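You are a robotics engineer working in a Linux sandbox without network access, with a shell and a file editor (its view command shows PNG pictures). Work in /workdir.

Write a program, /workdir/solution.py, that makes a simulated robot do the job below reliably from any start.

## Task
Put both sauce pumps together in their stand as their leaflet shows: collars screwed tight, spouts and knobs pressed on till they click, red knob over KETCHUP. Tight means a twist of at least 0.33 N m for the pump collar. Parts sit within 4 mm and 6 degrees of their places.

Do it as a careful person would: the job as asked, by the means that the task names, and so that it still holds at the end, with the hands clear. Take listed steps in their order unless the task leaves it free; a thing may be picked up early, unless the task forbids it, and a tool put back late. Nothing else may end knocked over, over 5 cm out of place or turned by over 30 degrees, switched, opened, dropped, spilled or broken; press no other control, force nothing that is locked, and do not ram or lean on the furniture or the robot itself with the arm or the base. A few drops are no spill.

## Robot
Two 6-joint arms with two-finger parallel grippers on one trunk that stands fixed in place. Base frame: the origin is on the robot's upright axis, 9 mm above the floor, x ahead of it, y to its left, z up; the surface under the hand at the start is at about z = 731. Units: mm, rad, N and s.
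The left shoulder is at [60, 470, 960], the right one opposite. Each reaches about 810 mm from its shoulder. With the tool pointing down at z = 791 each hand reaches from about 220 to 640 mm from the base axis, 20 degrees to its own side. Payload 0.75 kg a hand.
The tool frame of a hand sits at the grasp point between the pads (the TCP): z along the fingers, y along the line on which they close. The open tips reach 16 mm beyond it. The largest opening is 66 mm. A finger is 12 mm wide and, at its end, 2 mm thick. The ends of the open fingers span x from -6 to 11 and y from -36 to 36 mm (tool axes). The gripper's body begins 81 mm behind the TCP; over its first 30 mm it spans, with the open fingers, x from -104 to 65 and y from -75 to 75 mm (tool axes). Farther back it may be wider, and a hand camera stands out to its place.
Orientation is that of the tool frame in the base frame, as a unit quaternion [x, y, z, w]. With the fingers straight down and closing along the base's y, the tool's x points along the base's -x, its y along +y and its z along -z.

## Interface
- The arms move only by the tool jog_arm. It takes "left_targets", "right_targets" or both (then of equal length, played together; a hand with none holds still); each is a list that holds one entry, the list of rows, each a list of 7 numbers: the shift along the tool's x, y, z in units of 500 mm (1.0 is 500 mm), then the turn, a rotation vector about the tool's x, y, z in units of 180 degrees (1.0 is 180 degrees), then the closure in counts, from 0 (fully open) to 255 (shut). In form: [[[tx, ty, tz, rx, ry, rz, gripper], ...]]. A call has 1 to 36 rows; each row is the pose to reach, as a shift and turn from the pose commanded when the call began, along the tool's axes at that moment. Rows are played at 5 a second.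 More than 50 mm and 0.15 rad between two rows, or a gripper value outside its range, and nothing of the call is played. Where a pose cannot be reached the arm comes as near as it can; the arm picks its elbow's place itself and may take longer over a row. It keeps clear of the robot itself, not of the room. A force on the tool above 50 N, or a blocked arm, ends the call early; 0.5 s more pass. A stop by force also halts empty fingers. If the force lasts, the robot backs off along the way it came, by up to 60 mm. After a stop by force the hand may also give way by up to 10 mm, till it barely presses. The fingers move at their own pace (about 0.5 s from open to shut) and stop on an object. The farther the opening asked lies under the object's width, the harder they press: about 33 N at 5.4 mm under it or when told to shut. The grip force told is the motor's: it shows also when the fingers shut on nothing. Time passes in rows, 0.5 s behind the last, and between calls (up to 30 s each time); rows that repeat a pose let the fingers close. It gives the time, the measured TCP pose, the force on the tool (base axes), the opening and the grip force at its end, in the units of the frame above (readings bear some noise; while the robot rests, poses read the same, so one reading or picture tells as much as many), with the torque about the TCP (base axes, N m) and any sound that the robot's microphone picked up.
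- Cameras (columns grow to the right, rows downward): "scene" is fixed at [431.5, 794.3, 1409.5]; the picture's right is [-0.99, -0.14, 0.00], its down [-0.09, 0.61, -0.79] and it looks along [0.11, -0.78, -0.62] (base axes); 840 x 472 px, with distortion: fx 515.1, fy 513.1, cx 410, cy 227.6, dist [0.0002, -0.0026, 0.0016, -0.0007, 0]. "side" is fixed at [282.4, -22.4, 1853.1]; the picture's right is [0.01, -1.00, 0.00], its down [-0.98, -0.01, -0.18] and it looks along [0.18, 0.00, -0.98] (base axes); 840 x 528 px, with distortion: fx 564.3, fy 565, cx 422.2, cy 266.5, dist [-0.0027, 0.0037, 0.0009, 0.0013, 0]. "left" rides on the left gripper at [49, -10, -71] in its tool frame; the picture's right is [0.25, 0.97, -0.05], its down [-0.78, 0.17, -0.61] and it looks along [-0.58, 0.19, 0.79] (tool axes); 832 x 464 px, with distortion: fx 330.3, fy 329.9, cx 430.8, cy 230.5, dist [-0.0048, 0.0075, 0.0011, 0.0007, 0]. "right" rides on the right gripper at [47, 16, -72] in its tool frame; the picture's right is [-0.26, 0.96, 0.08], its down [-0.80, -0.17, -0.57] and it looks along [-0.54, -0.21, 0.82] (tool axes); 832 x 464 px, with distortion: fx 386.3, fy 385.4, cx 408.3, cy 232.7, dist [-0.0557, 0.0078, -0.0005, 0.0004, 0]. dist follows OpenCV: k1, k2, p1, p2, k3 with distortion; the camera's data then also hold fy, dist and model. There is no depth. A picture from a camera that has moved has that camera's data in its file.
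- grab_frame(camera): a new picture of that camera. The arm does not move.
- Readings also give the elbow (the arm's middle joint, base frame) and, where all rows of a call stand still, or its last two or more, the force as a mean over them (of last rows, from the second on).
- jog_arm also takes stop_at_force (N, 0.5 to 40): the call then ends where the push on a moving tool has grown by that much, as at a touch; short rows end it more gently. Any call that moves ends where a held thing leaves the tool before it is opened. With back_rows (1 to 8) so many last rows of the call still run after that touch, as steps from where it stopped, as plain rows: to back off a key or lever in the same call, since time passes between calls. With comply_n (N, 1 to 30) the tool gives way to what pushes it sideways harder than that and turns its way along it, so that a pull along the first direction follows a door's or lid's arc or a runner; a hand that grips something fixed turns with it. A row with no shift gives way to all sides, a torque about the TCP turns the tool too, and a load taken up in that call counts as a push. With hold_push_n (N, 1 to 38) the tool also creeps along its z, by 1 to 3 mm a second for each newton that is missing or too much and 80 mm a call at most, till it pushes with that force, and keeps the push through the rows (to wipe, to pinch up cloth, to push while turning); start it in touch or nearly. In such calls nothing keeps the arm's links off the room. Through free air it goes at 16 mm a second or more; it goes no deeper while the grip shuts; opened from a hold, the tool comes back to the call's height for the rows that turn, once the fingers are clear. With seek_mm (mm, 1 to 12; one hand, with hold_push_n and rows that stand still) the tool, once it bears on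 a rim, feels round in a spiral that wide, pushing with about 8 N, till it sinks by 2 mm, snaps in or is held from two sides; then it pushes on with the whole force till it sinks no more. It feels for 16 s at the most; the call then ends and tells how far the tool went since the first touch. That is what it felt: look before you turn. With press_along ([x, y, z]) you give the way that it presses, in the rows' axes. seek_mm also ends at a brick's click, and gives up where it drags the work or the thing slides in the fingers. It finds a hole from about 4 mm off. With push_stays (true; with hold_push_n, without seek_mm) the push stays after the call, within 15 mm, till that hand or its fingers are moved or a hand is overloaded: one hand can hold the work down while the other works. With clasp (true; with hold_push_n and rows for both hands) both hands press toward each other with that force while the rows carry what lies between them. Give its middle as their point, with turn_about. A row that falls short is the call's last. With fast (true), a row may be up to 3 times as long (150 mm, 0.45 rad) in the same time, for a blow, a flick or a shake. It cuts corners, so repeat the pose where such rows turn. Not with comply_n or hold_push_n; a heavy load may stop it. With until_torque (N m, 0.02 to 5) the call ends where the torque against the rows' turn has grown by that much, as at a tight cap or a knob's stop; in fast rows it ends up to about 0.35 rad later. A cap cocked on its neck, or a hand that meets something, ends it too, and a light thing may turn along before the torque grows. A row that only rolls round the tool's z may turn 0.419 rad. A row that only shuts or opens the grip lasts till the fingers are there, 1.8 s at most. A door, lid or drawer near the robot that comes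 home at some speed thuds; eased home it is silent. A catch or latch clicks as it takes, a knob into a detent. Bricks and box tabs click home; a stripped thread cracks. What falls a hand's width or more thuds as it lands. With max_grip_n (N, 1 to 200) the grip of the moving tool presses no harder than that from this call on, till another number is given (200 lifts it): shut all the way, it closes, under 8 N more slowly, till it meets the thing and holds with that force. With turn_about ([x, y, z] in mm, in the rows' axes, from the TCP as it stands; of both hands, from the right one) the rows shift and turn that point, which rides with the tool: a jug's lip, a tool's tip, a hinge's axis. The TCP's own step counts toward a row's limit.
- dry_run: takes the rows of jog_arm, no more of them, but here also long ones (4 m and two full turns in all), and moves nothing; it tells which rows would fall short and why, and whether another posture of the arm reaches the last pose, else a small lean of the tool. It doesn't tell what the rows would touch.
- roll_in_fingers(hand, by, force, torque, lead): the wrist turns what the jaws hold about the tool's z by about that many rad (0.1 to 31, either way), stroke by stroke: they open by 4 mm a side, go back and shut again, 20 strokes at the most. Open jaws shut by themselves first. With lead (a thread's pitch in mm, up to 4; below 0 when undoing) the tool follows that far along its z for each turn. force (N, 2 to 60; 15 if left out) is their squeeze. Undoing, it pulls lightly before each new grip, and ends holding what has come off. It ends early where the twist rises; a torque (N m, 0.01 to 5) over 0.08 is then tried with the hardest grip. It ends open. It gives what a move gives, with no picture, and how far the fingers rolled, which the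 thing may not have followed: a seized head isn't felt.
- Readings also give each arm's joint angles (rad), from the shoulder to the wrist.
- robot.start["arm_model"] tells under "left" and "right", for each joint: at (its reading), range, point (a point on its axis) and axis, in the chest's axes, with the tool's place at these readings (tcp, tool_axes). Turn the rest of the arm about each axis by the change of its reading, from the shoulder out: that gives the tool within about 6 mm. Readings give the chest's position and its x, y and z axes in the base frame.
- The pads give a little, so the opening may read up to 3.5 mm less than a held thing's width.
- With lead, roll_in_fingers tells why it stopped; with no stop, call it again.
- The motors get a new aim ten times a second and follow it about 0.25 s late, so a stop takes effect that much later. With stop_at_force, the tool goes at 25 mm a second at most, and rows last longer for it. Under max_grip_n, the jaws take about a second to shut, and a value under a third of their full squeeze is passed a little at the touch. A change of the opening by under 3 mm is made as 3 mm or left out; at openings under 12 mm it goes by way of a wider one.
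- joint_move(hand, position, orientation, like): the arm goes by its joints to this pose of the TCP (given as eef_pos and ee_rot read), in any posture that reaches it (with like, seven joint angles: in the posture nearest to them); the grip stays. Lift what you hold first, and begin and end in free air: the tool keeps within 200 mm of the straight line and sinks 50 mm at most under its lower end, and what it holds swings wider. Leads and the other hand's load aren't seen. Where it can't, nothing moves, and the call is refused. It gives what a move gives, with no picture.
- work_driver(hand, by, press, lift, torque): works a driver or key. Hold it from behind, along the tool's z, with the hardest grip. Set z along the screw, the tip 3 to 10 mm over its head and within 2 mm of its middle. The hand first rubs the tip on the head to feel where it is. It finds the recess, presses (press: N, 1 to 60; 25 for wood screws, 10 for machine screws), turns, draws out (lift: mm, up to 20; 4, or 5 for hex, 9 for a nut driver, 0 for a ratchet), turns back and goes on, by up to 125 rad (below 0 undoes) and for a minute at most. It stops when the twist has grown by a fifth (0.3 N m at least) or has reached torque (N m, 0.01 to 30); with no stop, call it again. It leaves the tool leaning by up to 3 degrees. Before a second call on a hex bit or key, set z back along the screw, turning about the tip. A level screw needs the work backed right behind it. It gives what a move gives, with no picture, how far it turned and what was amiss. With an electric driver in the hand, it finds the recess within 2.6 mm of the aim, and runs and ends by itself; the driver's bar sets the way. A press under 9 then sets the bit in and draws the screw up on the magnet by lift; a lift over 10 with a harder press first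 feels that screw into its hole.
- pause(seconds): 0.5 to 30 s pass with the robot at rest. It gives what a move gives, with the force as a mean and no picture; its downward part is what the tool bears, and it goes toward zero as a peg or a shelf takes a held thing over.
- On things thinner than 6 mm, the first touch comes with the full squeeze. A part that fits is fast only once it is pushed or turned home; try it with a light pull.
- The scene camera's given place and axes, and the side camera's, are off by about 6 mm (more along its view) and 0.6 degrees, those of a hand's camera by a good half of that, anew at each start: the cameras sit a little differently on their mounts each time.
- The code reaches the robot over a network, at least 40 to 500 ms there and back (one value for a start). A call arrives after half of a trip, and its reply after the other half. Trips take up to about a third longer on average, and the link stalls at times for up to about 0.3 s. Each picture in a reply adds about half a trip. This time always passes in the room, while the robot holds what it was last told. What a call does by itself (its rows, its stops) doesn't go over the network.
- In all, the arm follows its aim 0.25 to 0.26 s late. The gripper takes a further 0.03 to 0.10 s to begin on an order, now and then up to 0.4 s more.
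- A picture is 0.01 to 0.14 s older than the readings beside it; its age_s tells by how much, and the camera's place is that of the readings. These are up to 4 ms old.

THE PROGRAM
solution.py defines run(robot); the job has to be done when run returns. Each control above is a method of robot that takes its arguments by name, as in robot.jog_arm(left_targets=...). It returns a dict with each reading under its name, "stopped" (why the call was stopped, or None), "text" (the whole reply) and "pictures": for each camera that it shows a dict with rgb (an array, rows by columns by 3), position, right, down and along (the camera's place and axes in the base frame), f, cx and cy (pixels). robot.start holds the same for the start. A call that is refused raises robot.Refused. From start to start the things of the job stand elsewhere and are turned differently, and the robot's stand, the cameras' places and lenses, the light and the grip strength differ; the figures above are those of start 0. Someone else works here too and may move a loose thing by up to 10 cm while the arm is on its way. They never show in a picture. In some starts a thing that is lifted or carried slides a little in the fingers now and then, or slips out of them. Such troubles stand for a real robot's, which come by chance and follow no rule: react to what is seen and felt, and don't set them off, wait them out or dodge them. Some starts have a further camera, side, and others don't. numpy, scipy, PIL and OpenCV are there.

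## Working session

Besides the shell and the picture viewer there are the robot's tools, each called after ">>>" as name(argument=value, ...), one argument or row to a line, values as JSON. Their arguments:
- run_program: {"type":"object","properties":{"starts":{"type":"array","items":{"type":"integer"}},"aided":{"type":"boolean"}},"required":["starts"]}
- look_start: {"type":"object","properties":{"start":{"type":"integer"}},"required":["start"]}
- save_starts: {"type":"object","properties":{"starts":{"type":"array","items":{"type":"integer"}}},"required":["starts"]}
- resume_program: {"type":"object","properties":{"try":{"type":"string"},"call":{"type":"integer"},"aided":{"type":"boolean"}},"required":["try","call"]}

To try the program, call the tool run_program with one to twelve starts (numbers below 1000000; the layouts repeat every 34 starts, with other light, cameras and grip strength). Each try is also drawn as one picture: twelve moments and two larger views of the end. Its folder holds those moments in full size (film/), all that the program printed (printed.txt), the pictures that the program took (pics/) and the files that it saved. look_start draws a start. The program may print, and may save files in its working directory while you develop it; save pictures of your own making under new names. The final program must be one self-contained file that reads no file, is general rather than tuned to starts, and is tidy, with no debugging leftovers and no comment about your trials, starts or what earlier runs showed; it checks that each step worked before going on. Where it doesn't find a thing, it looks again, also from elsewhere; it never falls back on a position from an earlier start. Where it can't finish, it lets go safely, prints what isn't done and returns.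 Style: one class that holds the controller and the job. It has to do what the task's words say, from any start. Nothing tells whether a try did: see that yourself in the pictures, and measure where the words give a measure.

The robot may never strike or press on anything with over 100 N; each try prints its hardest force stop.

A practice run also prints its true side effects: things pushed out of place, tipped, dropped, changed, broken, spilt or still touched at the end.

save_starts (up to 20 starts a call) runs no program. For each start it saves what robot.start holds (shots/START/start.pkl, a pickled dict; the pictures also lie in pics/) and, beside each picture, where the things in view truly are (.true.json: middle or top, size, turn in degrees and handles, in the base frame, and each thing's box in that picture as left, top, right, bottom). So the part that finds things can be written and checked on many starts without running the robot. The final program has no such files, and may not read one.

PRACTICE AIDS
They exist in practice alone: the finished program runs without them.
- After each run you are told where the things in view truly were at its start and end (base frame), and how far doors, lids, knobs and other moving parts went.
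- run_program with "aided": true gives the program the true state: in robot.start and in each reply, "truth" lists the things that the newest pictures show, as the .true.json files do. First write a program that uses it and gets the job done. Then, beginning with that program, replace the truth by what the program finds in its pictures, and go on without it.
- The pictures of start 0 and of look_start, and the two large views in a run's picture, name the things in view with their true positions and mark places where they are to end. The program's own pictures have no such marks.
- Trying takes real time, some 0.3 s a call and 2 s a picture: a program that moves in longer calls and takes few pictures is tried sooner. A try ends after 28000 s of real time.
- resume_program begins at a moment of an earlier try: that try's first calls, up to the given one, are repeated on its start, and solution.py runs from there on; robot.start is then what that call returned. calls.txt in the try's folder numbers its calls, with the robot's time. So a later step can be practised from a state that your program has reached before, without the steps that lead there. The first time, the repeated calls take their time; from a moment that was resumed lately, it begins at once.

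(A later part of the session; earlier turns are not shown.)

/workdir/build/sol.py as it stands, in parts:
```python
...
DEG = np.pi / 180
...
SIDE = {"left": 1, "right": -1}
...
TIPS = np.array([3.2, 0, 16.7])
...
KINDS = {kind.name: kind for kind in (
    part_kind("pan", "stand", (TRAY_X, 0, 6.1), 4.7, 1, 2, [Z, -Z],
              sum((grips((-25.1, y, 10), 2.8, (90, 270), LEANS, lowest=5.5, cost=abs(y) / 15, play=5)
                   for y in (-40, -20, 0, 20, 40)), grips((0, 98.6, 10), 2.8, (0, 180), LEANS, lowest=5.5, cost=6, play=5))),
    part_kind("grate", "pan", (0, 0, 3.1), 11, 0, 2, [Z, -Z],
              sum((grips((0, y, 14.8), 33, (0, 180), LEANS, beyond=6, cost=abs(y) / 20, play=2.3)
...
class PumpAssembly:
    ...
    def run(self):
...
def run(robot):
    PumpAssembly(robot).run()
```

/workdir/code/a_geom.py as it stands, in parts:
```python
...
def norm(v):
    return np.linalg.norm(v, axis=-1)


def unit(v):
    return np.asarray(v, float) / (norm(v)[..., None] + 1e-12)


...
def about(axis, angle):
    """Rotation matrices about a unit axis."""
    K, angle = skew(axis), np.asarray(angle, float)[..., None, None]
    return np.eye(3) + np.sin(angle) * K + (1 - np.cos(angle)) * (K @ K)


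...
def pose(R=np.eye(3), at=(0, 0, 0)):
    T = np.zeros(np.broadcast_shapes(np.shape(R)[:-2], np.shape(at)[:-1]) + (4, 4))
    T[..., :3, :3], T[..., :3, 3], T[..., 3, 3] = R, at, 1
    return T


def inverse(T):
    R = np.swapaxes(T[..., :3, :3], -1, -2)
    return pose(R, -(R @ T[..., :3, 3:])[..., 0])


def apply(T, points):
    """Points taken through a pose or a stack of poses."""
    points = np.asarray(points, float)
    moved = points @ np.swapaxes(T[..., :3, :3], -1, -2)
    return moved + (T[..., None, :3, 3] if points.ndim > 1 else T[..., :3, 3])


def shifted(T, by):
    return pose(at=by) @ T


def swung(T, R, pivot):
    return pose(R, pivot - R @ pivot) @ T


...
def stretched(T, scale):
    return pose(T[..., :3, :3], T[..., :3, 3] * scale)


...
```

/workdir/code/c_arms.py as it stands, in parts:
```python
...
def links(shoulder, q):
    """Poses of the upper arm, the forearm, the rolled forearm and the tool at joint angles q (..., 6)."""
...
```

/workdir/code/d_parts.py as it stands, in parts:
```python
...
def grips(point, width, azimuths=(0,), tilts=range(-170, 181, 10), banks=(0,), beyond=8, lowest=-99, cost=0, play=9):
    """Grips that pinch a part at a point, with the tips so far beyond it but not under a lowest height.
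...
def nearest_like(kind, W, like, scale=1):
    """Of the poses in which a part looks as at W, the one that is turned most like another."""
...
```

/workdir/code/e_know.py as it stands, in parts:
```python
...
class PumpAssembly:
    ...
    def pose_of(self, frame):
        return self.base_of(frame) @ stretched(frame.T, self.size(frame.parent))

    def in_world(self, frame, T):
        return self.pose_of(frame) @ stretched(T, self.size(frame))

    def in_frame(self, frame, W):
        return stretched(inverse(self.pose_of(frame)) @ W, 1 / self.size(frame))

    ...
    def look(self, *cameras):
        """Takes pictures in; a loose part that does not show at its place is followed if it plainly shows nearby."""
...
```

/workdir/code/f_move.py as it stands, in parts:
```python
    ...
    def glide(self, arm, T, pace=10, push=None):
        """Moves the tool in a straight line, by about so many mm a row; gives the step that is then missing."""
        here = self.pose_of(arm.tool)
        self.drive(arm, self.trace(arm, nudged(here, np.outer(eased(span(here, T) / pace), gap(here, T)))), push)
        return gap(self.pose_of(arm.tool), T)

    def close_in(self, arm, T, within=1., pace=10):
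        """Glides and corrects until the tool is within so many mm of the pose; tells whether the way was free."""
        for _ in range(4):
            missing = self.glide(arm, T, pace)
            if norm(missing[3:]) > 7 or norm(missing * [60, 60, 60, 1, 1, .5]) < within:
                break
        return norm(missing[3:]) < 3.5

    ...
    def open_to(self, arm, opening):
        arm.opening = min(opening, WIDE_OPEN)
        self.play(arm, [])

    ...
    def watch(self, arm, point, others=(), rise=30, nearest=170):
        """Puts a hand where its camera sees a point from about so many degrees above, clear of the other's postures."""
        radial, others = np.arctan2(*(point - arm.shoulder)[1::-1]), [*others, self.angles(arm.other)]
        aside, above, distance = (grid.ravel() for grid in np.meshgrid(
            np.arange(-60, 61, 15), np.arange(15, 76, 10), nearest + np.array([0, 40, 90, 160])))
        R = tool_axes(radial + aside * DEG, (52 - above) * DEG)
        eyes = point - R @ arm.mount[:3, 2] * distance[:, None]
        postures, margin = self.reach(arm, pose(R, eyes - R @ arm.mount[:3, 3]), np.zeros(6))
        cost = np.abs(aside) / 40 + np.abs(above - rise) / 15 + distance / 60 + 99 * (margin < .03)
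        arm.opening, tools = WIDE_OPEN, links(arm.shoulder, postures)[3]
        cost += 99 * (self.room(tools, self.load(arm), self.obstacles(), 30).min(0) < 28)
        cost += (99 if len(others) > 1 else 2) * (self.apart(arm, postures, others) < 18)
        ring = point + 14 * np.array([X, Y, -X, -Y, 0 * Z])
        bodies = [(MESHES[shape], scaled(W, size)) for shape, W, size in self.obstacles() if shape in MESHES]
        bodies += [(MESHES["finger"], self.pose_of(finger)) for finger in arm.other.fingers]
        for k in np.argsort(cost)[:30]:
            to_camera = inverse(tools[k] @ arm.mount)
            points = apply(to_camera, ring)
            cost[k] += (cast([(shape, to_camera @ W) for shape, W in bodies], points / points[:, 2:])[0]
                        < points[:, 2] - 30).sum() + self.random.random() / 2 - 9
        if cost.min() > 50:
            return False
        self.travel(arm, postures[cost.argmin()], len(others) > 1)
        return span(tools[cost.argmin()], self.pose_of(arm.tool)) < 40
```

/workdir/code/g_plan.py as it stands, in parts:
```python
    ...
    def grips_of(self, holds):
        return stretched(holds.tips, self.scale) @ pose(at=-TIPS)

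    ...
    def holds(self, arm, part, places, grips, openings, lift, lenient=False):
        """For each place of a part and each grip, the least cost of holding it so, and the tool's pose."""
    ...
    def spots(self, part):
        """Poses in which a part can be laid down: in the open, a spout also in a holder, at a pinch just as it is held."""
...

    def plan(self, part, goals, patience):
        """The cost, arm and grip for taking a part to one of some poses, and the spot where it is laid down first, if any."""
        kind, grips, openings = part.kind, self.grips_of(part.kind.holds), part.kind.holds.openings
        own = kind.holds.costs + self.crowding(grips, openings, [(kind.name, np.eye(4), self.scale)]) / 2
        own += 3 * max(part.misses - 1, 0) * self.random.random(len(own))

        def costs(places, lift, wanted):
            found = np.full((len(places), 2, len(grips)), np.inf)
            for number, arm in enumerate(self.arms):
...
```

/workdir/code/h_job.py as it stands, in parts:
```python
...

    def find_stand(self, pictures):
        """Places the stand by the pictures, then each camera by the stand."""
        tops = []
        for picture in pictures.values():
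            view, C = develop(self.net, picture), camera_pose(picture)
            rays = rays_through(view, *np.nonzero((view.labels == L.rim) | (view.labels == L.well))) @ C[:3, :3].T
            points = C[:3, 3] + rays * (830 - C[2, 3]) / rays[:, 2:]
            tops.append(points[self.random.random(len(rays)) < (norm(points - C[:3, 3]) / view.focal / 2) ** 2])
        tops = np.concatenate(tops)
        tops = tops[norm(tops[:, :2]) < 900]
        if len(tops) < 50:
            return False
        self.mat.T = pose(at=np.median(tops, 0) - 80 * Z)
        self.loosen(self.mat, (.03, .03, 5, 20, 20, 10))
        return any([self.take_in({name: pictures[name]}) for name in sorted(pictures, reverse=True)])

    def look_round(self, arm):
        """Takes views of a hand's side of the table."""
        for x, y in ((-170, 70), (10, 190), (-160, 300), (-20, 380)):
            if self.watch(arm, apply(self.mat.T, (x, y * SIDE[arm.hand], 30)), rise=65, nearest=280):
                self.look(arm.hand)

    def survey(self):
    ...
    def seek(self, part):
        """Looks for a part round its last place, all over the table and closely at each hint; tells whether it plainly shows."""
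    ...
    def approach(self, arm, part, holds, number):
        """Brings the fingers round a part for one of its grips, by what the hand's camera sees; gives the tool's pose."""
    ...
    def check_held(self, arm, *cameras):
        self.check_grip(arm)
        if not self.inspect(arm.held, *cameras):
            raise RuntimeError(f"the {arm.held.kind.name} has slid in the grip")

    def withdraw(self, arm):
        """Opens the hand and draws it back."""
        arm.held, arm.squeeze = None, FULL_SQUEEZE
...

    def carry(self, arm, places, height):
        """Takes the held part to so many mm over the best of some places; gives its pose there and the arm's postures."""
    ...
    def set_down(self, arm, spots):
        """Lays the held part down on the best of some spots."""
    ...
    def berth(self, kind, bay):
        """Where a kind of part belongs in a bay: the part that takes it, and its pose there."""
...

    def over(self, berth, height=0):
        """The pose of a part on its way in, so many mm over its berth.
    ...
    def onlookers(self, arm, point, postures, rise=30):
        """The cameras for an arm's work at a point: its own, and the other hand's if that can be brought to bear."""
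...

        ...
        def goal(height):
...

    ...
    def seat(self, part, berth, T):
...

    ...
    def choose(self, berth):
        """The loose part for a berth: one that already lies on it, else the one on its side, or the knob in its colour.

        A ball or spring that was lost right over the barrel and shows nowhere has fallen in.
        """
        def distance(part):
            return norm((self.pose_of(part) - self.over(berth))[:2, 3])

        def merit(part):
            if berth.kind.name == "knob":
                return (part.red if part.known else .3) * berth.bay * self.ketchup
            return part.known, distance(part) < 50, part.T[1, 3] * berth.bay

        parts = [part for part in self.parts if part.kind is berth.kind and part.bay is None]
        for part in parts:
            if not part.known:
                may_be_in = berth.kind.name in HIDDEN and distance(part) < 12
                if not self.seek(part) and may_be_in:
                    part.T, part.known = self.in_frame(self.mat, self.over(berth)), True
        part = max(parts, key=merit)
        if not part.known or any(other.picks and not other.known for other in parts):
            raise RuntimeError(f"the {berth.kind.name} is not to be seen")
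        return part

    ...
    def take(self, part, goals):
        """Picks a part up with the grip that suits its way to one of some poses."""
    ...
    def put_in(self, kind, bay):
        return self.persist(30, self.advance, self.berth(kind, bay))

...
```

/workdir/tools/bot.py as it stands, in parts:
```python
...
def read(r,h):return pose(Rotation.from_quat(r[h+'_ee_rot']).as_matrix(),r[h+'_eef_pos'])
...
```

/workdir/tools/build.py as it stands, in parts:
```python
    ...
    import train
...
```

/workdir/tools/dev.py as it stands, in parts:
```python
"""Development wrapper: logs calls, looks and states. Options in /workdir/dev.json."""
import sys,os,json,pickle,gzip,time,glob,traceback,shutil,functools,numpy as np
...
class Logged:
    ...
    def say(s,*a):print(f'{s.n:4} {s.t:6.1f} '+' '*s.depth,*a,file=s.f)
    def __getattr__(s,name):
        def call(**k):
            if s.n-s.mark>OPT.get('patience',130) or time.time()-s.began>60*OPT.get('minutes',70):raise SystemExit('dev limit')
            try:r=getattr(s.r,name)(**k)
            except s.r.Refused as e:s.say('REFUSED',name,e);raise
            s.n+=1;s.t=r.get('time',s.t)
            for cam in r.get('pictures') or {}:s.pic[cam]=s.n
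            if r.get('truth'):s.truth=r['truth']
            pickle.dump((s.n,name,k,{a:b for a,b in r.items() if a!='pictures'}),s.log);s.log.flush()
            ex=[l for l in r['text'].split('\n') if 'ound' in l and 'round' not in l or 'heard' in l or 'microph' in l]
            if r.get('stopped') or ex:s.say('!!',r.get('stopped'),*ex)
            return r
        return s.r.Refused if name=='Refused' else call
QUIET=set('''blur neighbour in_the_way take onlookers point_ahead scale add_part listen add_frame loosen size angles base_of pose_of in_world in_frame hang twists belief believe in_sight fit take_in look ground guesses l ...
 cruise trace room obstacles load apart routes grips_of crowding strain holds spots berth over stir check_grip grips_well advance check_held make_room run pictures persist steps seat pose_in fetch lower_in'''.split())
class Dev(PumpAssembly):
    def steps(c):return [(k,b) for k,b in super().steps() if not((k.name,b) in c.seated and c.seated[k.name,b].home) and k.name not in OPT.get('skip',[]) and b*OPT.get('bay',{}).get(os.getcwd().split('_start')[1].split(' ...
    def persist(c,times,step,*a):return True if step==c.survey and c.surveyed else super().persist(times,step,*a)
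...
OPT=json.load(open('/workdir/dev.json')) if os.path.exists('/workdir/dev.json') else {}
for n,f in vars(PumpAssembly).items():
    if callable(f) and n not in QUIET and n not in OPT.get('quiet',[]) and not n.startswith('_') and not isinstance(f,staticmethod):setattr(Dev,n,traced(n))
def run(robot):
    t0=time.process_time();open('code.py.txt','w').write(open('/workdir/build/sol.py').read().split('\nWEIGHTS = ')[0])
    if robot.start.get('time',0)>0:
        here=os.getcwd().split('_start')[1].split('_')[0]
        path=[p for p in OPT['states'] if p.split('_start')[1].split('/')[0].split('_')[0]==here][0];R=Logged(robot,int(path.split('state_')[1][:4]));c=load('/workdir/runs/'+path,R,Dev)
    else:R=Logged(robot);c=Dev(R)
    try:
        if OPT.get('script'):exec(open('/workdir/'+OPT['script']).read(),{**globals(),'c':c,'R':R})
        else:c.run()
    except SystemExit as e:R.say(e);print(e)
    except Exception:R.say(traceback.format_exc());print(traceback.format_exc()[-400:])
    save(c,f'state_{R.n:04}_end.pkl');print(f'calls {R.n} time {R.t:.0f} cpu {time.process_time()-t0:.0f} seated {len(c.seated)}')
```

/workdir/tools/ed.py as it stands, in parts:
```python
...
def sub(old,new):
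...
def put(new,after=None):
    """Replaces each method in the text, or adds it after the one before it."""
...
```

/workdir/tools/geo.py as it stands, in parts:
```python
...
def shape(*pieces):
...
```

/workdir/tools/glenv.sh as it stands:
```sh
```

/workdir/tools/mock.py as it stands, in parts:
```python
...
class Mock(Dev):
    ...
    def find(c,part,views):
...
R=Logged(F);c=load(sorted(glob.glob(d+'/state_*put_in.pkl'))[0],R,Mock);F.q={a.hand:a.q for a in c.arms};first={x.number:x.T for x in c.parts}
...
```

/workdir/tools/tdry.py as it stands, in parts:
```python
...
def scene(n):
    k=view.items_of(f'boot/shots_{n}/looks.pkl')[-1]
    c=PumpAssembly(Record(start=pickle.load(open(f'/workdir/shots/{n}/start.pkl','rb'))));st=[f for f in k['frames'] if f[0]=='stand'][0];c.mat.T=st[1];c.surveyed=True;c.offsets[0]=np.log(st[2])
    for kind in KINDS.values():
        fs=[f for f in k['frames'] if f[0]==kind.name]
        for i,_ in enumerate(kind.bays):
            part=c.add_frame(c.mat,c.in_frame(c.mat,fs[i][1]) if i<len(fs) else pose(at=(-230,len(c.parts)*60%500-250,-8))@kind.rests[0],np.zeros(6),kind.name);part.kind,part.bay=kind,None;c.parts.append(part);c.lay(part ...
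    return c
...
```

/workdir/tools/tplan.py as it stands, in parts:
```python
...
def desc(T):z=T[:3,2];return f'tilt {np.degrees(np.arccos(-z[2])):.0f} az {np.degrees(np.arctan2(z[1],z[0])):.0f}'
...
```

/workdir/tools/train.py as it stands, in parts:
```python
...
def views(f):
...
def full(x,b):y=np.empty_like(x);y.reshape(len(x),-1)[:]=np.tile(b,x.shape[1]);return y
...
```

View /workdir/v/a.png

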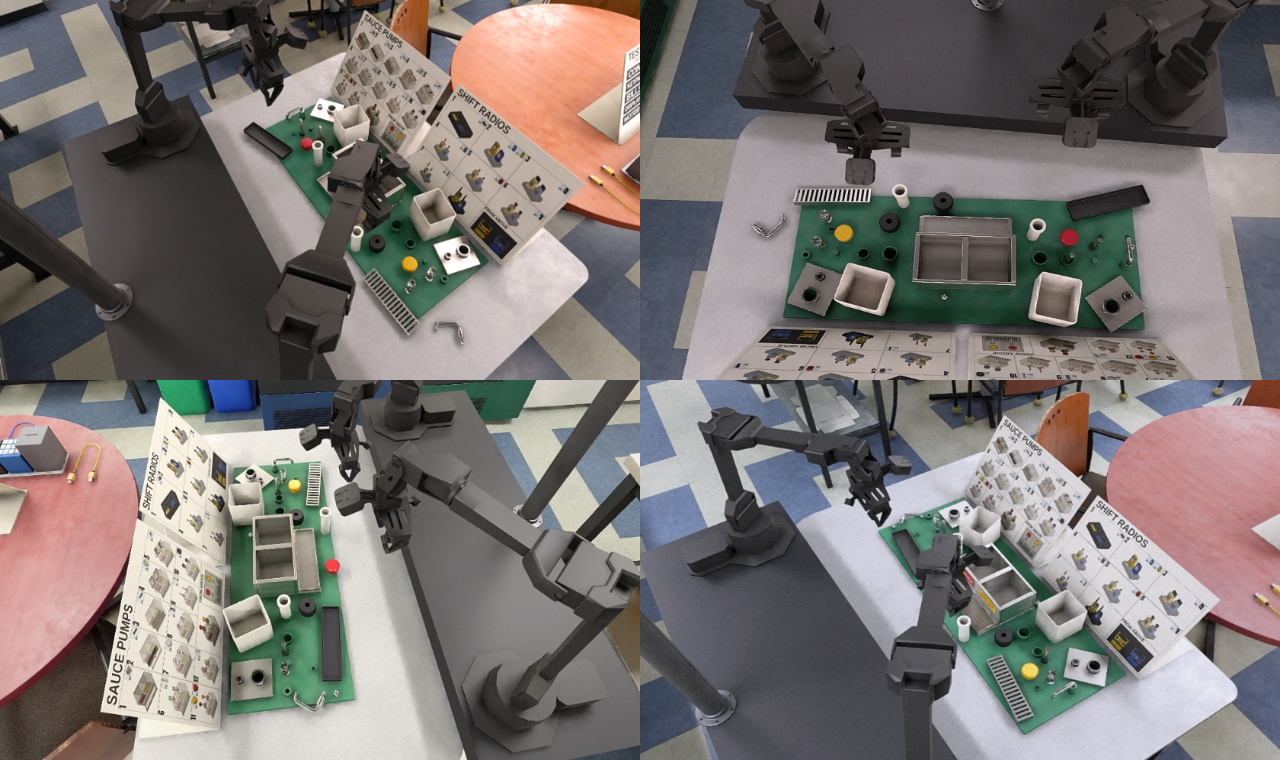

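```bash
cd /workdir && . tools/env.sh && cat tools/tplan.py | cut -c1-260; cat > tools/tsweep.py <<'E'
from tdry import *
for n in (12,32):
  for upto in (0,1,2):
    c=scene(n)
    for name in ('pan','grate','jar','lid')[:2+upto]:
        k=KINDS[name]
        for bay,p in zip(k.bays,[p for p in c.parts if p.kind is k]):b=c.berth(k,bay);c.seat(p,b,b.T)
    bar=[p for p in c.parts if p.kind.name=='barrel'][0];k=bar.kind
    G=c.grips_of(k.holds);G2=stretched(np.array([g[0] for g in grips((0,0,91),35,beyond=5,tilts=range(-90,91,5),play=5)]),c.scale)@pose(at=-TIPS)
    out=[]
    for name,g in (('std',G),('high',G2)):
      for y in (-20,-80,-140):
        best=None
        for z in (2,4,6,8,10,14,18):
            W=c.in_world(c.stand,pose(at=(79,y,z)))[None]
            cost,tools=c.holds(c.arms[1],bar,W,g,np.full(len(g),36.),20)
            if np.isfinite(cost.min()):best=f'{name} y{y} z{z} c{cost.min():.0f} '+desc(tools[0,cost.argmin()]).split(']')[1];break
        out.append(best)
    print(n,upto,c.mat.T[:2,3].round(),out)
E
python tools/tsweep.py
```

```text
import sys,pickle,time,numpy as np
sys.path[:0]=['/workdir/tools','/workdir/build'];import sol
from sol import *
np.set_printoptions(precision=1,suppress=True,linewidth=150)
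sol.load_net=lambda:None
def desc(T):z=T[:3,2];return f'tilt {np.degrees(np.arccos(-z[2])):.0f} az {np.degrees(np.arctan2(z[1],z[0])):.0f}'
def dry(c,verbose=True):
    out=[]
    for kind in KINDS.values():
        for bay in sorted(kind.bays,key=lambda bay:bay*c.mat.T[1,3]):
            if (kind.name,bay) in c.seated:continue
            ps=[p for p in c.parts if p.kind is kind and p.bay is None and p.known]
            if not ps:out.append((kind.name,bay,'missing'));continue
            part=max(ps,key=lambda p:p.T[1,3]*bay) if kind.name!='knob' or not hasattr(ps[0],'red') else max(ps,key=lambda p:p.red*bay)
            for attempt in range(5):
                t=time.process_time();goal=c.over(c.berth(kind,bay),kind.drop);p=c.plan(part,goal,4+2*attempt);t=time.process_time()-t
                if not np.isfinite(p.cost):out.append((kind.name,bay,'FAIL',part.T[:3,3].round()));verbose and print(out[-1]);break
                g=c.grips_of(kind.holds)[[p.grip]];o=kind.holds.openings[[p.grip]];c0,T0=c.holds(p.arm,part,c.pose_of(part)[None],g,o,35);c1,T1=c.holds(p.arm,part,(goal if p.spot is None else p.spot)[None],g,o,kind.mouth-kind.drop+14 if p.spot is None else 30)
                if attempt==0:out.append((kind.name,bay,round(p.cost,1),'' if p.spot is None else 'H' if kind.name=='spout' and p.spot[2,2]>.9 else '*'))
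                if verbose:print(f'{kind.name:8}{bay:2} {p.arm.hand:5} cost {p.cost:5.1f} {t:4.1f}s open {o[0]:.0f} from {c.pose_of(part)[:3,3]} ({c0[0,0]:.1f} {desc(T0[0,0])}) to {"goal" if p.spot is None else p.spot[:3,3]} ({c1[0,0]:.1f} {desc(T1[0,0])})',fl
                if p.spot is None:break
                part.T=c.in_frame(c.mat,p.spot)
            part.parent=c.berth(kind,bay).host;part.T=pose(at=kind.seat*[1,bay,1]);part.bay=bay;c.seated[kind.name,bay]=part
            if kind.name=='collar':
                try:w=c.widest_swing(part);out.append(('sw',bay,f'{w.arm.hand[0]}{desc(w.grip).split()[1]}/{(w.first-w.last)/DEG:.0f}'))
                except RuntimeError:out.append(('sw',bay,'FAIL'))
    return out
12 0 [548.  13.] ['std y-20 z2 c2  t50 a19', 'std y-80 z2 c1  t40 a19', 'std y-140 z2 c1  t30 a64', 'high y-20 z2 c1  t45 a34', 'high y-80 z2 c1  t40 a19', 'high y-140 z2 c1  t30 a64']
12 1 [548.  13.] ['std y-20 z2 c9  t50 a19', 'std y-80 z2 c2  t40 a4', 'std y-140 z2 c0  t30 a34', 'high y-20 z2 c4  t45 a19', 'high y-80 z2 c2  t40 a4', 'high y-140 z2 c0  t30 a34']
12 2 [548.  13.] ['std y-20 z18 c4  t50 a49', 'std y-80 z6 c11  t40 a4', 'std y-140 z2 c0  t30 a34', 'high y-20 z8 c11  t40 a34', 'high y-80 z4 c10  t40 a4', 'high y-140 z2 c0  t30 a34']
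32 0 [556. -22.] ['std y-20 z2 c1  t40 a27', 'std y-80 z2 c0  t30 a12', 'std y-140 z2 c1  t30 a-3', 'high y-20 z2 c1  t45 a12', 'high y-80 z2 c0  t30 a12', 'high y-140 z2 c1  t25 a-3']
32 1 [556. -22.] ['std y-20 z2 c3  t40 a12', 'std y-80 z2 c2  t40 a-3', 'std y-140 z2 c0  t20 a27', 'high y-20 z2 c2  t40 a12', 'high y-80 z2 c1  t35 a-3', 'high y-140 z2 c0  t25 a27']
32 2 [556. -22.] ['std y-20 z4 c23  t40 a12', 'std y-80 z2 c14  t30 a12', 'std y-140 z2 c0  t20 a27', 'high y-20 z2 c10  t35 a27', 'high y-80 z2 c2  t30 a-3', 'high y-140 z2 c0  t25 a27']
```

```bash
cd /workdir && . tools/env.sh && cat > /tmp/e3.py <<'E'
from ed import *
sub("""        for k in np.argsort(cost)[:30]:
            to_camera""","""        for k in itertools.takewhile(lambda k: cost[k] < min(cost.min() + 9, 60), np.argsort(cost)):
            to_camera""")
put('''    def look_round(self, arm):
        """Takes views of a hand's side of the table, and behind the stand once it is known what stands in the way."""
        for x, y, z in ((-170, 70, 30), (10, 190, 30), (-160, 300, 30), (-20, 380, 30), (85, 50, 8))[:4 + self.surveyed]:
            if self.watch(arm, apply(self.mat.T, (x, y * SIDE[arm.hand], z)), rise=35 + z, nearest=160 + 4 * z):
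                self.look(arm.hand)
''',after='find_stand')
put('''    def loose(self, name):
        return [part for part in self.parts if part.shape == name and part.bay is None]

    def free_ball(self):
        """One step toward getting a ball out from behind the stand, where no hand reaches; tells whether none is there.

        It is nudged along with the foot of a barrel, which can be done only until the lids are on.
        """
        arm = max(self.arms, key=lambda arm: bool(arm.held))
        for part in self.loose("ball") + self.loose("barrel"):
            if not (part.known or arm.held):
                self.seek(part)
        ball = next((ball for ball in self.loose("ball") if ball.known and ball.T[0, 3] > 55 and abs(ball.T[1, 3]) < 140), None)
        if arm.held and (not ball or arm.spot is not None or arm.tries > 2):
            arm.tries += 1
            return self.set_down(arm, self.spots(arm.held) if arm.spot is None or arm.tries > 2 else arm.spot[None])
        if not ball:
            return True
        way = unit((np.array([85, np.copysign(170, ball.T[1, 3]), 0]) - ball.T[:3, 3]) * [1, 1, 0])
        start, end = (self.in_world(self.mat, pose(at=np.maximum(ball.T[:3, 3] + by * way, (78, -999, 4)))) for by in (-32, 5))
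        if not arm.held:
            return self.take(min(self.loose("barrel"), key=lambda part: (part.misses, norm(part.T[:3, 3] - ball.T[:3, 3]))), start[None])
        arm.tries += 1
        place, postures = self.carry(arm, start[None], 45)
        cameras = self.onlookers(arm, self.pose_of(ball)[:3, 3] + 8 * Z, postures, 40)
        self.check_held(arm, *cameras)
        tool = nearest_like(arm.held.kind, place, self.pose_of(arm.held)) @ inverse(arm.held.T)
        self.close_in(arm, tool, 1.5, 7)
        self.glide(arm, shifted(tool, (end - start)[:3, 3]), 2.5)
        self.glide(arm, shifted(tool, 45 * Z))
        arm.tries = 0
        self.look(*self.cameras)
        self.find(ball, self.views[-len(self.cameras):])
        return False
''',after='fetch')
sub("parts = [part for part in self.parts if part.kind is berth.kind and part.bay is None]","parts = self.loose(berth.kind.name)")
sub("""        return self.persist(30, self.advance""","""        if kind.name == "lid" and len(self.loose("lid")) == 2:
            self.persist(16, self.free_ball)
        return self.persist(30, self.advance""")
E
python /tmp/e3.py && python - <<'E'
s=open('/workdir/tools/dev.py').read()
s=s.replace("QUIET=set('''blur","QUIET=set('''loose blur")
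s=s.replace("""            try:r=getattr(s.r,name)(**k)
""","""            fake=name=='jog_arm' and s.drop(k)
            try:r=getattr(s.r,name)(**k)
""")
s=s.replace("""            s.n+=1;s.t=""","""            if fake:r['stopped']='stopped: TEST DROP';s.mark=s.n
            s.n+=1;s.t=""")
s=s.replace("""    def __getattr__(s,name):
""","""    c=None;plan=None
    def drop(s,k):
        \"\"\"opens the fingers during a carry, once for each entry of OPT drops\"\"\"
        arm=next((a for a in (s.c.arms if s.c else []) if a.held and a.hand+'_targets' in k),None)
        if not arm or arm.opening or arm.held.shape not in OPT.get('drops',[]):return False
        if s.plan is None or s.plan[0] is not arm.held:s.plan=[arm.held,np.random.randint(4,42)]
        rows=k[arm.hand+'_targets'][0];at=s.plan[1];s.plan[1]-=len(rows)
        if at>=len(rows) or at>29:return False
        at=max(at,0);rows=(rows+rows[-1:]*3)[:at+3];g=int(max(255-255*(arm.width+12)/66,0))
        k[arm.hand+'_targets']=[rows[:at]+[r[:6]+[g] for r in rows[at:]]+rows[-1:]*4];OPT['drops'].remove(arm.held.shape);s.plan=None;return True
    def __getattr__(s,name):
""")
s=s.replace("""for n,f in vars(PumpAssembly).items():""","""if '_start' in os.getcwd():OPT.update(OPT.get('per',{}).get(os.getcwd().split('_start')[1].split('_')[0],{}))
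for n,f in vars(PumpAssembly).items():""")
s=s.replace("""OPT.get('bay',{}).get(os.getcwd().split('_start')[1].split('_')[0],0)""","OPT.get('bay',0)")
s=s.replace("""    try:
        if OPT.get('script')""","""    R.c=c
    try:
        if OPT.get('script')""")
open('/workdir/tools/dev.py','w').write(s)
s=open('/workdir/tools/tplan.py').read().replace("c.plan(part,goal,","c.plan(part,goal[None],");open('/workdir/tools/tplan.py','w').write(s)
s=open('/workdir/tools/tdry.py').read().replace("part.kind,part.bay=kind,None;","part.kind,part.bay,part.misses,part.picks,part.doubted=kind,None,0,0,False;");open('/workdir/tools/tdry.py','w').write(s)
E
python tools/build.py && python tools/mock.py 018_20 .03 2>&1 | tail -2
cat > tools/tsweep.py <<'E'
from tdry import *
for n in (12,32):
    c=scene(n)
    for name in ('pan','grate','jar'):
        k=KINDS[name]
        for bay,p in zip(k.bays,[p for p in c.parts if p.kind is k]):b=c.berth(k,bay);c.seat(p,b,b.T)
    print([p.T[:3,3] for p in c.loose('ball')])
    for arm in c.arms:
        def travel(arm,q,*a):T=links(arm.shoulder,q)[3];print(n,arm.hand,desc(T),'cam',c.in_frame(c.mat,T@arm.mount)[:3,3])
        c.travel=travel
        t=time.time();c.watch(arm,apply(c.mat.T,(85,50*SIDE[arm.hand],8)),rise=43,nearest=192);c.watch(arm,apply(c.mat.T,(76,-60,8)),rise=40);print(time.time()-t)
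    for name in ('lid','barrel'):
        k=KINDS[name]
        for bay,p in zip(k.bays,[p for p in c.parts if p.kind is k]):b=c.berth(k,bay);c.seat(p,b,b.T)
    ball=c.loose('ball')[0]
    for x in (120,100,80,60,30,0):
        row=[]
        for y in (-110,-121,-130,-140,-150,-170,-200):
            ball.T=pose(at=(x,y,0));row.append(c.plan(ball,c.over(c.berth(ball.kind,-1),91)[None],4).cost)
        print(x,np.array(row))
E
python tools/tsweep.py
```

```text
1943 lines 437484 bytes
Both pumps are put together.
calls 469 time 1300
[array([-58.9, 395.9,   0.1]), array([ 81.5, -43.9,   0.1])]
12 left [599.  186.4 828.6] t17 a-80 cam [ 36.3 245.4 134.9]
12 left [595.  159.9 880.9] t17 a-87 cam [ 39.1 221.5 188.4]
0.07560324668884277
12 right [ 593.9 -152.6  835.5] t17 a82 cam [  15.4 -234.9  140.3]
12 right [ 618.6 -206.9  823.8] t27 a97 cam [  53.7 -303.3  116.2]
0.050110578536987305
120 [inf inf 8.5 7.7 7.6 7.  6.8]
100 [ inf 10.1  7.9  7.7  7.   6.5  6.3]
80 [inf inf 8.6 7.1 6.8 6.3 5.9]
60 [inf inf 8.9 7.  6.5 5.9 5.7]
30 [ inf 17.4  7.8  6.8  6.3  5.9  5.1]
0 [ inf 14.1  6.7  7.3  8.9 16.2  5.9]
[array([-134. ,  393.9,    0.3]), array([  78.2, -103.8,    0.1])]
32 left [581.  236.5 888.8] t27 a-82 cam [-19.3 338.6 186.2]
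32 left [481.6  14.8 910.7] t17 a-44 cam [-142.5   69.6  221.8]
0.1028287410736084
32 right [ 618.3 -204.1  806.8] t27 a94 cam [  63.6 -260.7  107.9]
32 right [ 611.5 -193.9  797.4] t27 a94 cam [  56.  -250.7   98.4]
0.058344364166259766
120 [8.8 7.  6.8 6.6 6.1 5.9 5.6]
100 [ inf 10.8  7.5  6.4  5.9  5.5  5.2]
80 [ inf 12.1  7.1  6.2  5.8  5.3  4.8]
60 [ inf 17.   6.9  6.   5.5  4.8  4.6]
30 [ inf 13.3  5.9  5.9  5.7  5.1  4. ]
0 [ inf 13.3  6.   6.9  8.6 16.7  5.3]
```

```bash
cd /workdir && . tools/env.sh && python - <<'E'
from ed import *
sub("abs(ball.T[1, 3]) < 140","abs(ball.T[1, 3]) < 128")
sub("self.persist(16, self.free_ball)","self.persist(24, self.free_ball)")
import json
o=['pan','grate','barrel','ball','spring','plunger','collar','knob']
json.dump({"minutes":32,"patience":260,"per":{"46":{"skip":["pan","grate"],"until":"spring"},"66":{"skip":["grate"],"until":"spring","drops":["pan","barrel","ball"]},
 "88":{"skip":o,"script":"tools/s_turn.py"},"105":{"skip":o,"drops":["jar","lid","spout"]}}},open('dev.json','w'))
open('tools/s_turn.py','w').write('''c.run()
part=c.seated['spout',-1];pushes=part.kind.pushes;R.mark=R.n
costs=[c.holds(a,part,c.pose_of(part)[None],c.grips_of(pushes),pushes.openings,35)[0][0]+pushes.costs for a in c.arms]
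h,k=np.unravel_index(np.argmin(costs),np.shape(costs));arm=c.arms[h];tool=c.approach(arm,part,pushes,k);c.open_to(arm,0)
for a in (8,16,0):c.glide(arm,swung(tool,about(Z,a*DEG),c.pose_of(part)[:3,3]),2);c.look(arm.hand)
c.withdraw(arm)
''')
E
python tools/build.py
```

```text
1943 lines 437484 bytes
```

>>> run_program(
  starts=[46,66,88,105],
  aided=true,
)

```text
start 46: the program ran to its end; ended at 504 s after 439 calls; force stops 0; side effects: none; picture: runs/022_start46/film.png
truly, at the start (base frame, mm): drip pan middle [352.0, 342.0, 756.0], turned 110.0 degrees; drip grate middle [403.0, -324.0, 753.0], turned -84.0 degrees; pump barrel middle [458.0, 165.0, 796.0], turned -5.0 degrees; valve ball middle [463.0, 395.0, 757.0], turned -154.0 degrees; pump spring middle [464.0, -325.0, 774.0], turned 165.0 degrees; pump plunger middle [512.0, 246.0, 785.0], turned 139.0 degrees; sauce jar middle [616.0, 214.0, 795.0], turned -97.0 degrees; pump lid middle [604.0, 357.0, 762.0], turned -142.0 degrees; pump barrel middle [403.0, -149.0, 796.0], turned 67.0 degrees; valve ball middle [630.0, -24.0, 757.0], turned -154.0 degrees; pump spring middle [533.0, -327.0, 774.0], turned -124.0 degrees; pump plunger middle [470.0, 308.0, 785.0], turned 61.0 degrees; sauce jar middle [636.0, -194.0, 795.0], turned -10.0 degrees; pump lid middle [640.0, -316.0, 762.0], turned -104.0 degrees; pump collar middle [393.0, -54.0, 762.0], turned -11.0 degrees; pump spout middle [480.0, 377.0, 777.0], turned -86.0 degrees
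truly, at the end (base frame, mm): drip pan middle [352.0, 342.0, 756.0], turned 110.0 degrees; drip grate middle [403.0, -324.0, 753.0], turned -84.0 degrees; pump barrel middle [560.0, 67.0, 829.0], turned 64.0 degrees; valve ball middle [463.0, 395.0, 757.0], turned -154.0 degrees; pump spring middle [464.0, -325.0, 774.0], turned 165.0 degrees; pump plunger middle [512.0, 246.0, 785.0], turned 139.0 degrees; sauce jar middle [542.0, 67.0, 802.0], turned -86.0 degrees; pump lid middle [543.0, 67.0, 854.0], turned -86.0 degrees; pump barrel middle [568.0, -40.0, 829.0], turned 123.0 degrees; valve ball middle [630.0, -24.0, 757.0], turned -154.0 degrees; pump spring middle [533.0, -327.0, 774.0], turned -124.0 degrees; pump plunger middle [470.0, 308.0, 785.0], turned 61.0 degrees; sauce jar middle [551.0, -41.0, 802.0], turned 93.0 degrees; pump lid middle [550.0, -42.0, 854.0], turned -87.0 degrees; pump collar middle [393.0, -54.0, 762.0], turned -11.0 degrees; pump spout middle [480.0, 377.0, 777.0], turned -86.0 degrees
Trouble: the jar has moved
Trouble: the jar has moved
Trouble: the barrel cannot be reached
Trouble: the barrel cannot be reached
Trouble: the barrel cannot be reached
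Trouble: the barrel cannot be reached
Trouble: the barrel cannot be reached
Trouble: the barrel cannot be reached
Trouble: the barrel cannot be reached
Trouble: the barrel cannot be reached
Trouble: the barrel cannot be reached
Trouble: the barrel cannot be reached
Trouble: the barrel cannot be reached
Trouble: the barrel cannot be reached
Trouble: the barrel cannot be reached
Trouble: the barrel cannot be reached
Trouble: the barrel cannot be reached
Trouble: the barrel cannot be reached
Trouble: the barrel cannot be reached
Trouble: the barrel cannot be reached
Trouble: the barrel cannot be reached
Trouble: the barrel cannot be reached
Trouble: the barrel cannot be reached
Trouble: the barrel cannot be reached
Trouble: the barrel cannot be reached
Trouble: the barrel cannot be reached
Trouble: the ball cannot be reached
Trouble: the ball cannot be reached
Trouble: the ball cannot be reached
Trouble: the ball cannot be reached
Trouble: the ball cannot be reached
Trouble: the ball cannot be reached
Trouble: the ball cannot be reached
Trouble: the ball cannot be reached
Trouble: the ball cannot be reached
Trouble: the ball cannot be reached
Trouble: the ball cannot be reached
Trouble: the ball cannot be reached
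Trouble: the ball cannot be reached
Trouble: the ball cannot be reached
Trouble: the ball cannot be reached
Trouble: the ball cannot be reached
Trouble: the ball cannot be reached
Trouble: the ball cannot be reached
Trouble: the ball cannot be reached
Trouble: the ball cannot be reached
Trouble: the ball cannot be reached
Trouble: the ball cannot be reached
Trouble: the ball cannot be reached
Trouble: the ball cannot be reached
Trouble: the ball cannot be reached
Trouble: the ball cannot be reached
Trouble: the ball cannot be reached
Trouble: the ball cannot be reached
Trouble: the ball cannot be reached
Trouble: the ball cannot be reached
Not done: ball, ball, spring, spring, plunger, plunger, collar, collar, knob, knob, spout, spout
calls 439 time 504 cpu 128 seated 6

start 66: the program ran to its end; ended at 972 s after 490 calls; force stops 0; side effects: none; picture: runs/022_start66/film.png
truly, at the start (base frame, mm): drip pan middle [434.0, 245.0, 750.0], turned 82.0 degrees; drip grate middle [398.0, -301.0, 751.0], turned -102.0 degrees; pump barrel middle [546.0, 153.0, 790.0], turned -85.0 degrees; valve ball middle [444.0, 375.0, 751.0], turned 41.0 degrees; pump spring middle [564.0, 300.0, 768.0], turned 175.0 degrees; pump plunger middle [559.0, 252.0, 779.0], turned -134.0 degrees; sauce jar middle [644.0, 178.0, 788.0], turned 108.0 degrees; pump lid middle [651.0, 307.0, 755.0], turned 87.0 degrees; pump barrel middle [391.0, -111.0, 790.0], turned -95.0 degrees; pump spring middle [499.0, -342.0, 768.0], turned -65.0 degrees; pump plunger middle [525.0, -287.0, 779.0], turned 52.0 degrees; sauce jar middle [628.0, -219.0, 788.0], turned -93.0 degrees; pump lid middle [600.0, -364.0, 755.0], turned -140.0 degrees; pump collar middle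 [483.0, 139.0, 756.0], turned 12.0 degrees; pump spout middle [513.0, 373.0, 751.0], turned -128.0 degrees; red pump knob middle [392.0, 28.0, 758.0], turned -118.0 degrees
truly, at the end (base frame, mm): drip pan middle [464.0, -16.0, 758.0], turned 87.0 degrees; drip grate middle [398.0, -301.0, 751.0], turned -102.0 degrees; pump barrel middle [574.0, 30.0, 824.0], turned -41.0 degrees; pump spring middle [564.0, 300.0, 768.0], turned 175.0 degrees; pump plunger middle [559.0, 252.0, 779.0], turned -134.0 degrees; sauce jar middle [558.0, 31.0, 796.0], turned 86.0 degrees; pump lid middle [557.0, 32.0, 849.0], turned -94.0 degrees; pump barrel middle [572.0, -77.0, 824.0], turned 140.0 degrees; valve ball middle [572.0, -77.0, 791.0], turned 94.0 degrees; pump spring middle [499.0, -342.0, 768.0], turned -65.0 degrees; pump plunger middle [525.0, -287.0, 779.0], turned 52.0 degrees; sauce jar middle [554.0, -75.0, 796.0], turned -93.0 degrees; pump lid middle [555.0, -76.0, 849.0], turned -93.0 degrees; pump collar middle [483.0, 139.0, 756.0], turned 12.0 degrees; pump spout middle [513.0, 373.0, 751.0], turned -129.0 degrees; red pump knob middle [330.0, 10.0, 748.0], turned -98.0 degrees
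Trouble: the left arm was stopped: TEST DROP
Trouble: the pan has moved
Trouble: the pan is not in the grip
Trouble: the pan cannot be reached
Trouble: the right arm was stopped: TEST DROP
Trouble: the left arm was stopped: TEST DROP
dev end
calls 490 time 971 cpu 103 seated 9

start 88: the program ran to its end; ended at 524 s after 317 calls; force stops 0; side effects: none; picture: runs/022_start88/film.png
truly, at the start (base frame, mm): drip pan middle [456.0, 218.0, 755.0], turned 90.0 degrees; drip grate middle [414.0, -325.0, 756.0], turned 80.0 degrees; pump barrel middle [577.0, 87.0, 794.0], turned -135.0 degrees; valve ball middle [471.0, 81.0, 756.0], turned 137.0 degrees; pump spring middle [584.0, 236.0, 772.0], turned -96.0 degrees; pump plunger middle [433.0, 42.0, 784.0], turned 57.0 degrees; sauce jar middle [655.0, 121.0, 793.0], turned 176.0 degrees; pump lid middle [683.0, 238.0, 760.0], turned -86.0 degrees; pump barrel middle [548.0, -250.0, 794.0], turned -137.0 degrees; valve ball middle [599.0, -474.0, 756.0], turned 175.0 degrees; pump spring middle [416.0, -165.0, 772.0], turned -171.0 degrees; pump plunger middle [447.0, -440.0, 784.0], turned -152.0 degrees; sauce jar middle [641.0, -275.0, 793.0], turned 62.0 degrees; pump lid middle [630.0, -392.0, 760.0], turned -103.0 degrees; pump collar middle [521.0, 94.0, 761.0], turned 67.0 degrees; pump spout middle [572.0, 282.0, 776.0], turned -95.0 degrees
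truly, at the end (base frame, mm): drip pan middle [452.0, 218.0, 755.0], turned 90.0 degrees; drip grate middle [413.0, -325.0, 756.0], turned 80.0 degrees; pump barrel middle [574.0, 88.0, 794.0], turned -134.0 degrees; valve ball middle [469.0, 81.0, 756.0], turned 137.0 degrees; pump spring middle [581.0, 237.0, 772.0], turned -96.0 degrees; pump plunger middle [430.0, 42.0, 784.0], turned 57.0 degrees; sauce jar middle [583.0, -31.0, 801.0], turned 84.0 degrees; pump lid middle [582.0, -30.0, 851.0], turned -96.0 degrees; pump barrel middle [547.0, -250.0, 794.0], turned -137.0 degrees; valve ball middle [599.0, -473.0, 756.0], turned 175.0 degrees; pump spring middle [415.0, -165.0, 772.0], turned -170.0 degrees; pump plunger middle [446.0, -440.0, 784.0], turned -152.0 degrees; sauce jar middle [576.0, -136.0, 801.0], turned 84.0 degrees; pump lid middle [576.0, -136.0, 851.0], turned -97.0 degrees; pump collar middle [518.0, 94.0, 761.0], turned 67.0 degrees; pump spout middle [524.0, -24.0, 876.0], turned -95.0 degrees
Trouble: the spout sits badly in the hand
Trouble: the spout sits badly in the hand
Trouble: the way to the spout is blocked
Both pumps are put together.
calls 316 time 524 cpu 84 seated 6

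start 105: the program ran to its end; ended at 578 s after 291 calls; force stops 0; side effects: none; picture: runs/022_start105/film.png
truly, at the start (base frame, mm): drip pan middle [487.0, 221.0, 753.0], turned 92.0 degrees; drip grate middle [499.0, -254.0, 754.0], turned 92.0 degrees; pump barrel middle [606.0, 141.0, 791.0], turned 146.0 degrees; valve ball middle [473.0, 346.0, 754.0], turned 27.0 degrees; pump spring middle [588.0, 275.0, 769.0], turned 140.0 degrees; pump plunger middle [414.0, 32.0, 744.0], turned -94.0 degrees; sauce jar middle [685.0, 145.0, 789.0], turned 180.0 degrees; pump lid middle [690.0, 274.0, 758.0], turned 75.0 degrees; pump barrel middle [617.0, -187.0, 791.0], turned 112.0 degrees; valve ball middle [544.0, -402.0, 754.0], turned 24.0 degrees; pump spring middle [576.0, -317.0, 769.0], turned 90.0 degrees; pump plunger middle [606.0, -268.0, 780.0], turned -9.0 degrees; sauce jar middle [700.0, -201.0, 789.0], turned 85.0 degrees; pump lid middle [710.0, -319.0, 758.0], turned 12.0 degrees; pump collar middle [548.0, 136.0, 758.0], turned -10.0 degrees; pump spout middle [597.0, 342.0, 753.0], turned 164.0 degrees
truly, at the end (base frame, mm): drip pan middle [488.0, 221.0, 753.0], turned 92.0 degrees; drip grate middle [499.0, -254.0, 754.0], turned 92.0 degrees; pump barrel middle [606.0, 141.0, 791.0], turned 146.0 degrees; valve ball middle [474.0, 345.0, 754.0], turned 27.0 degrees; pump spring middle [589.0, 274.0, 769.0], turned 140.0 degrees; pump plunger middle [412.0, 56.0, 744.0], turned 98.0 degrees; sauce jar middle [633.0, 28.0, 841.0], turned 92.0 degrees; pump lid middle [690.0, 274.0, 758.0], turned 75.0 degrees; pump barrel middle [618.0, -187.0, 791.0], turned 112.0 degrees; valve ball middle [544.0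, -402.0, 754.0], turned 24.0 degrees; pump spring middle [576.0, -317.0, 769.0], turned 90.0 degrees; pump plunger middle [606.0, -268.0, 780.0], turned -9.0 degrees; sauce jar middle [398.0, -8.0, 785.0], turned 115.0 degrees; pump lid middle [710.0, -319.0, 758.0], turned 12.0 degrees; pump collar middle [548.0, 136.0, 758.0], turned -10.0 degrees; pump spout middle [597.0, 342.0, 753.0], turned 164.0 degrees
Trouble: the left arm was stopped: TEST DROP
Trouble: the jar cannot be reached
Trouble: the jar cannot be reached
Trouble: the jar cannot be reached
Trouble: the jar cannot be reached
Trouble: the jar cannot be reached
Trouble: the jar cannot be reached
Trouble: the jar cannot be reached
Trouble: the jar is not to be seen
Trouble: the jar cannot be reached
Trouble: the jar is not in the grip
Trouble: the jar is not to be seen
dev limit
calls 291 time 578 cpu 205 seated 0
```

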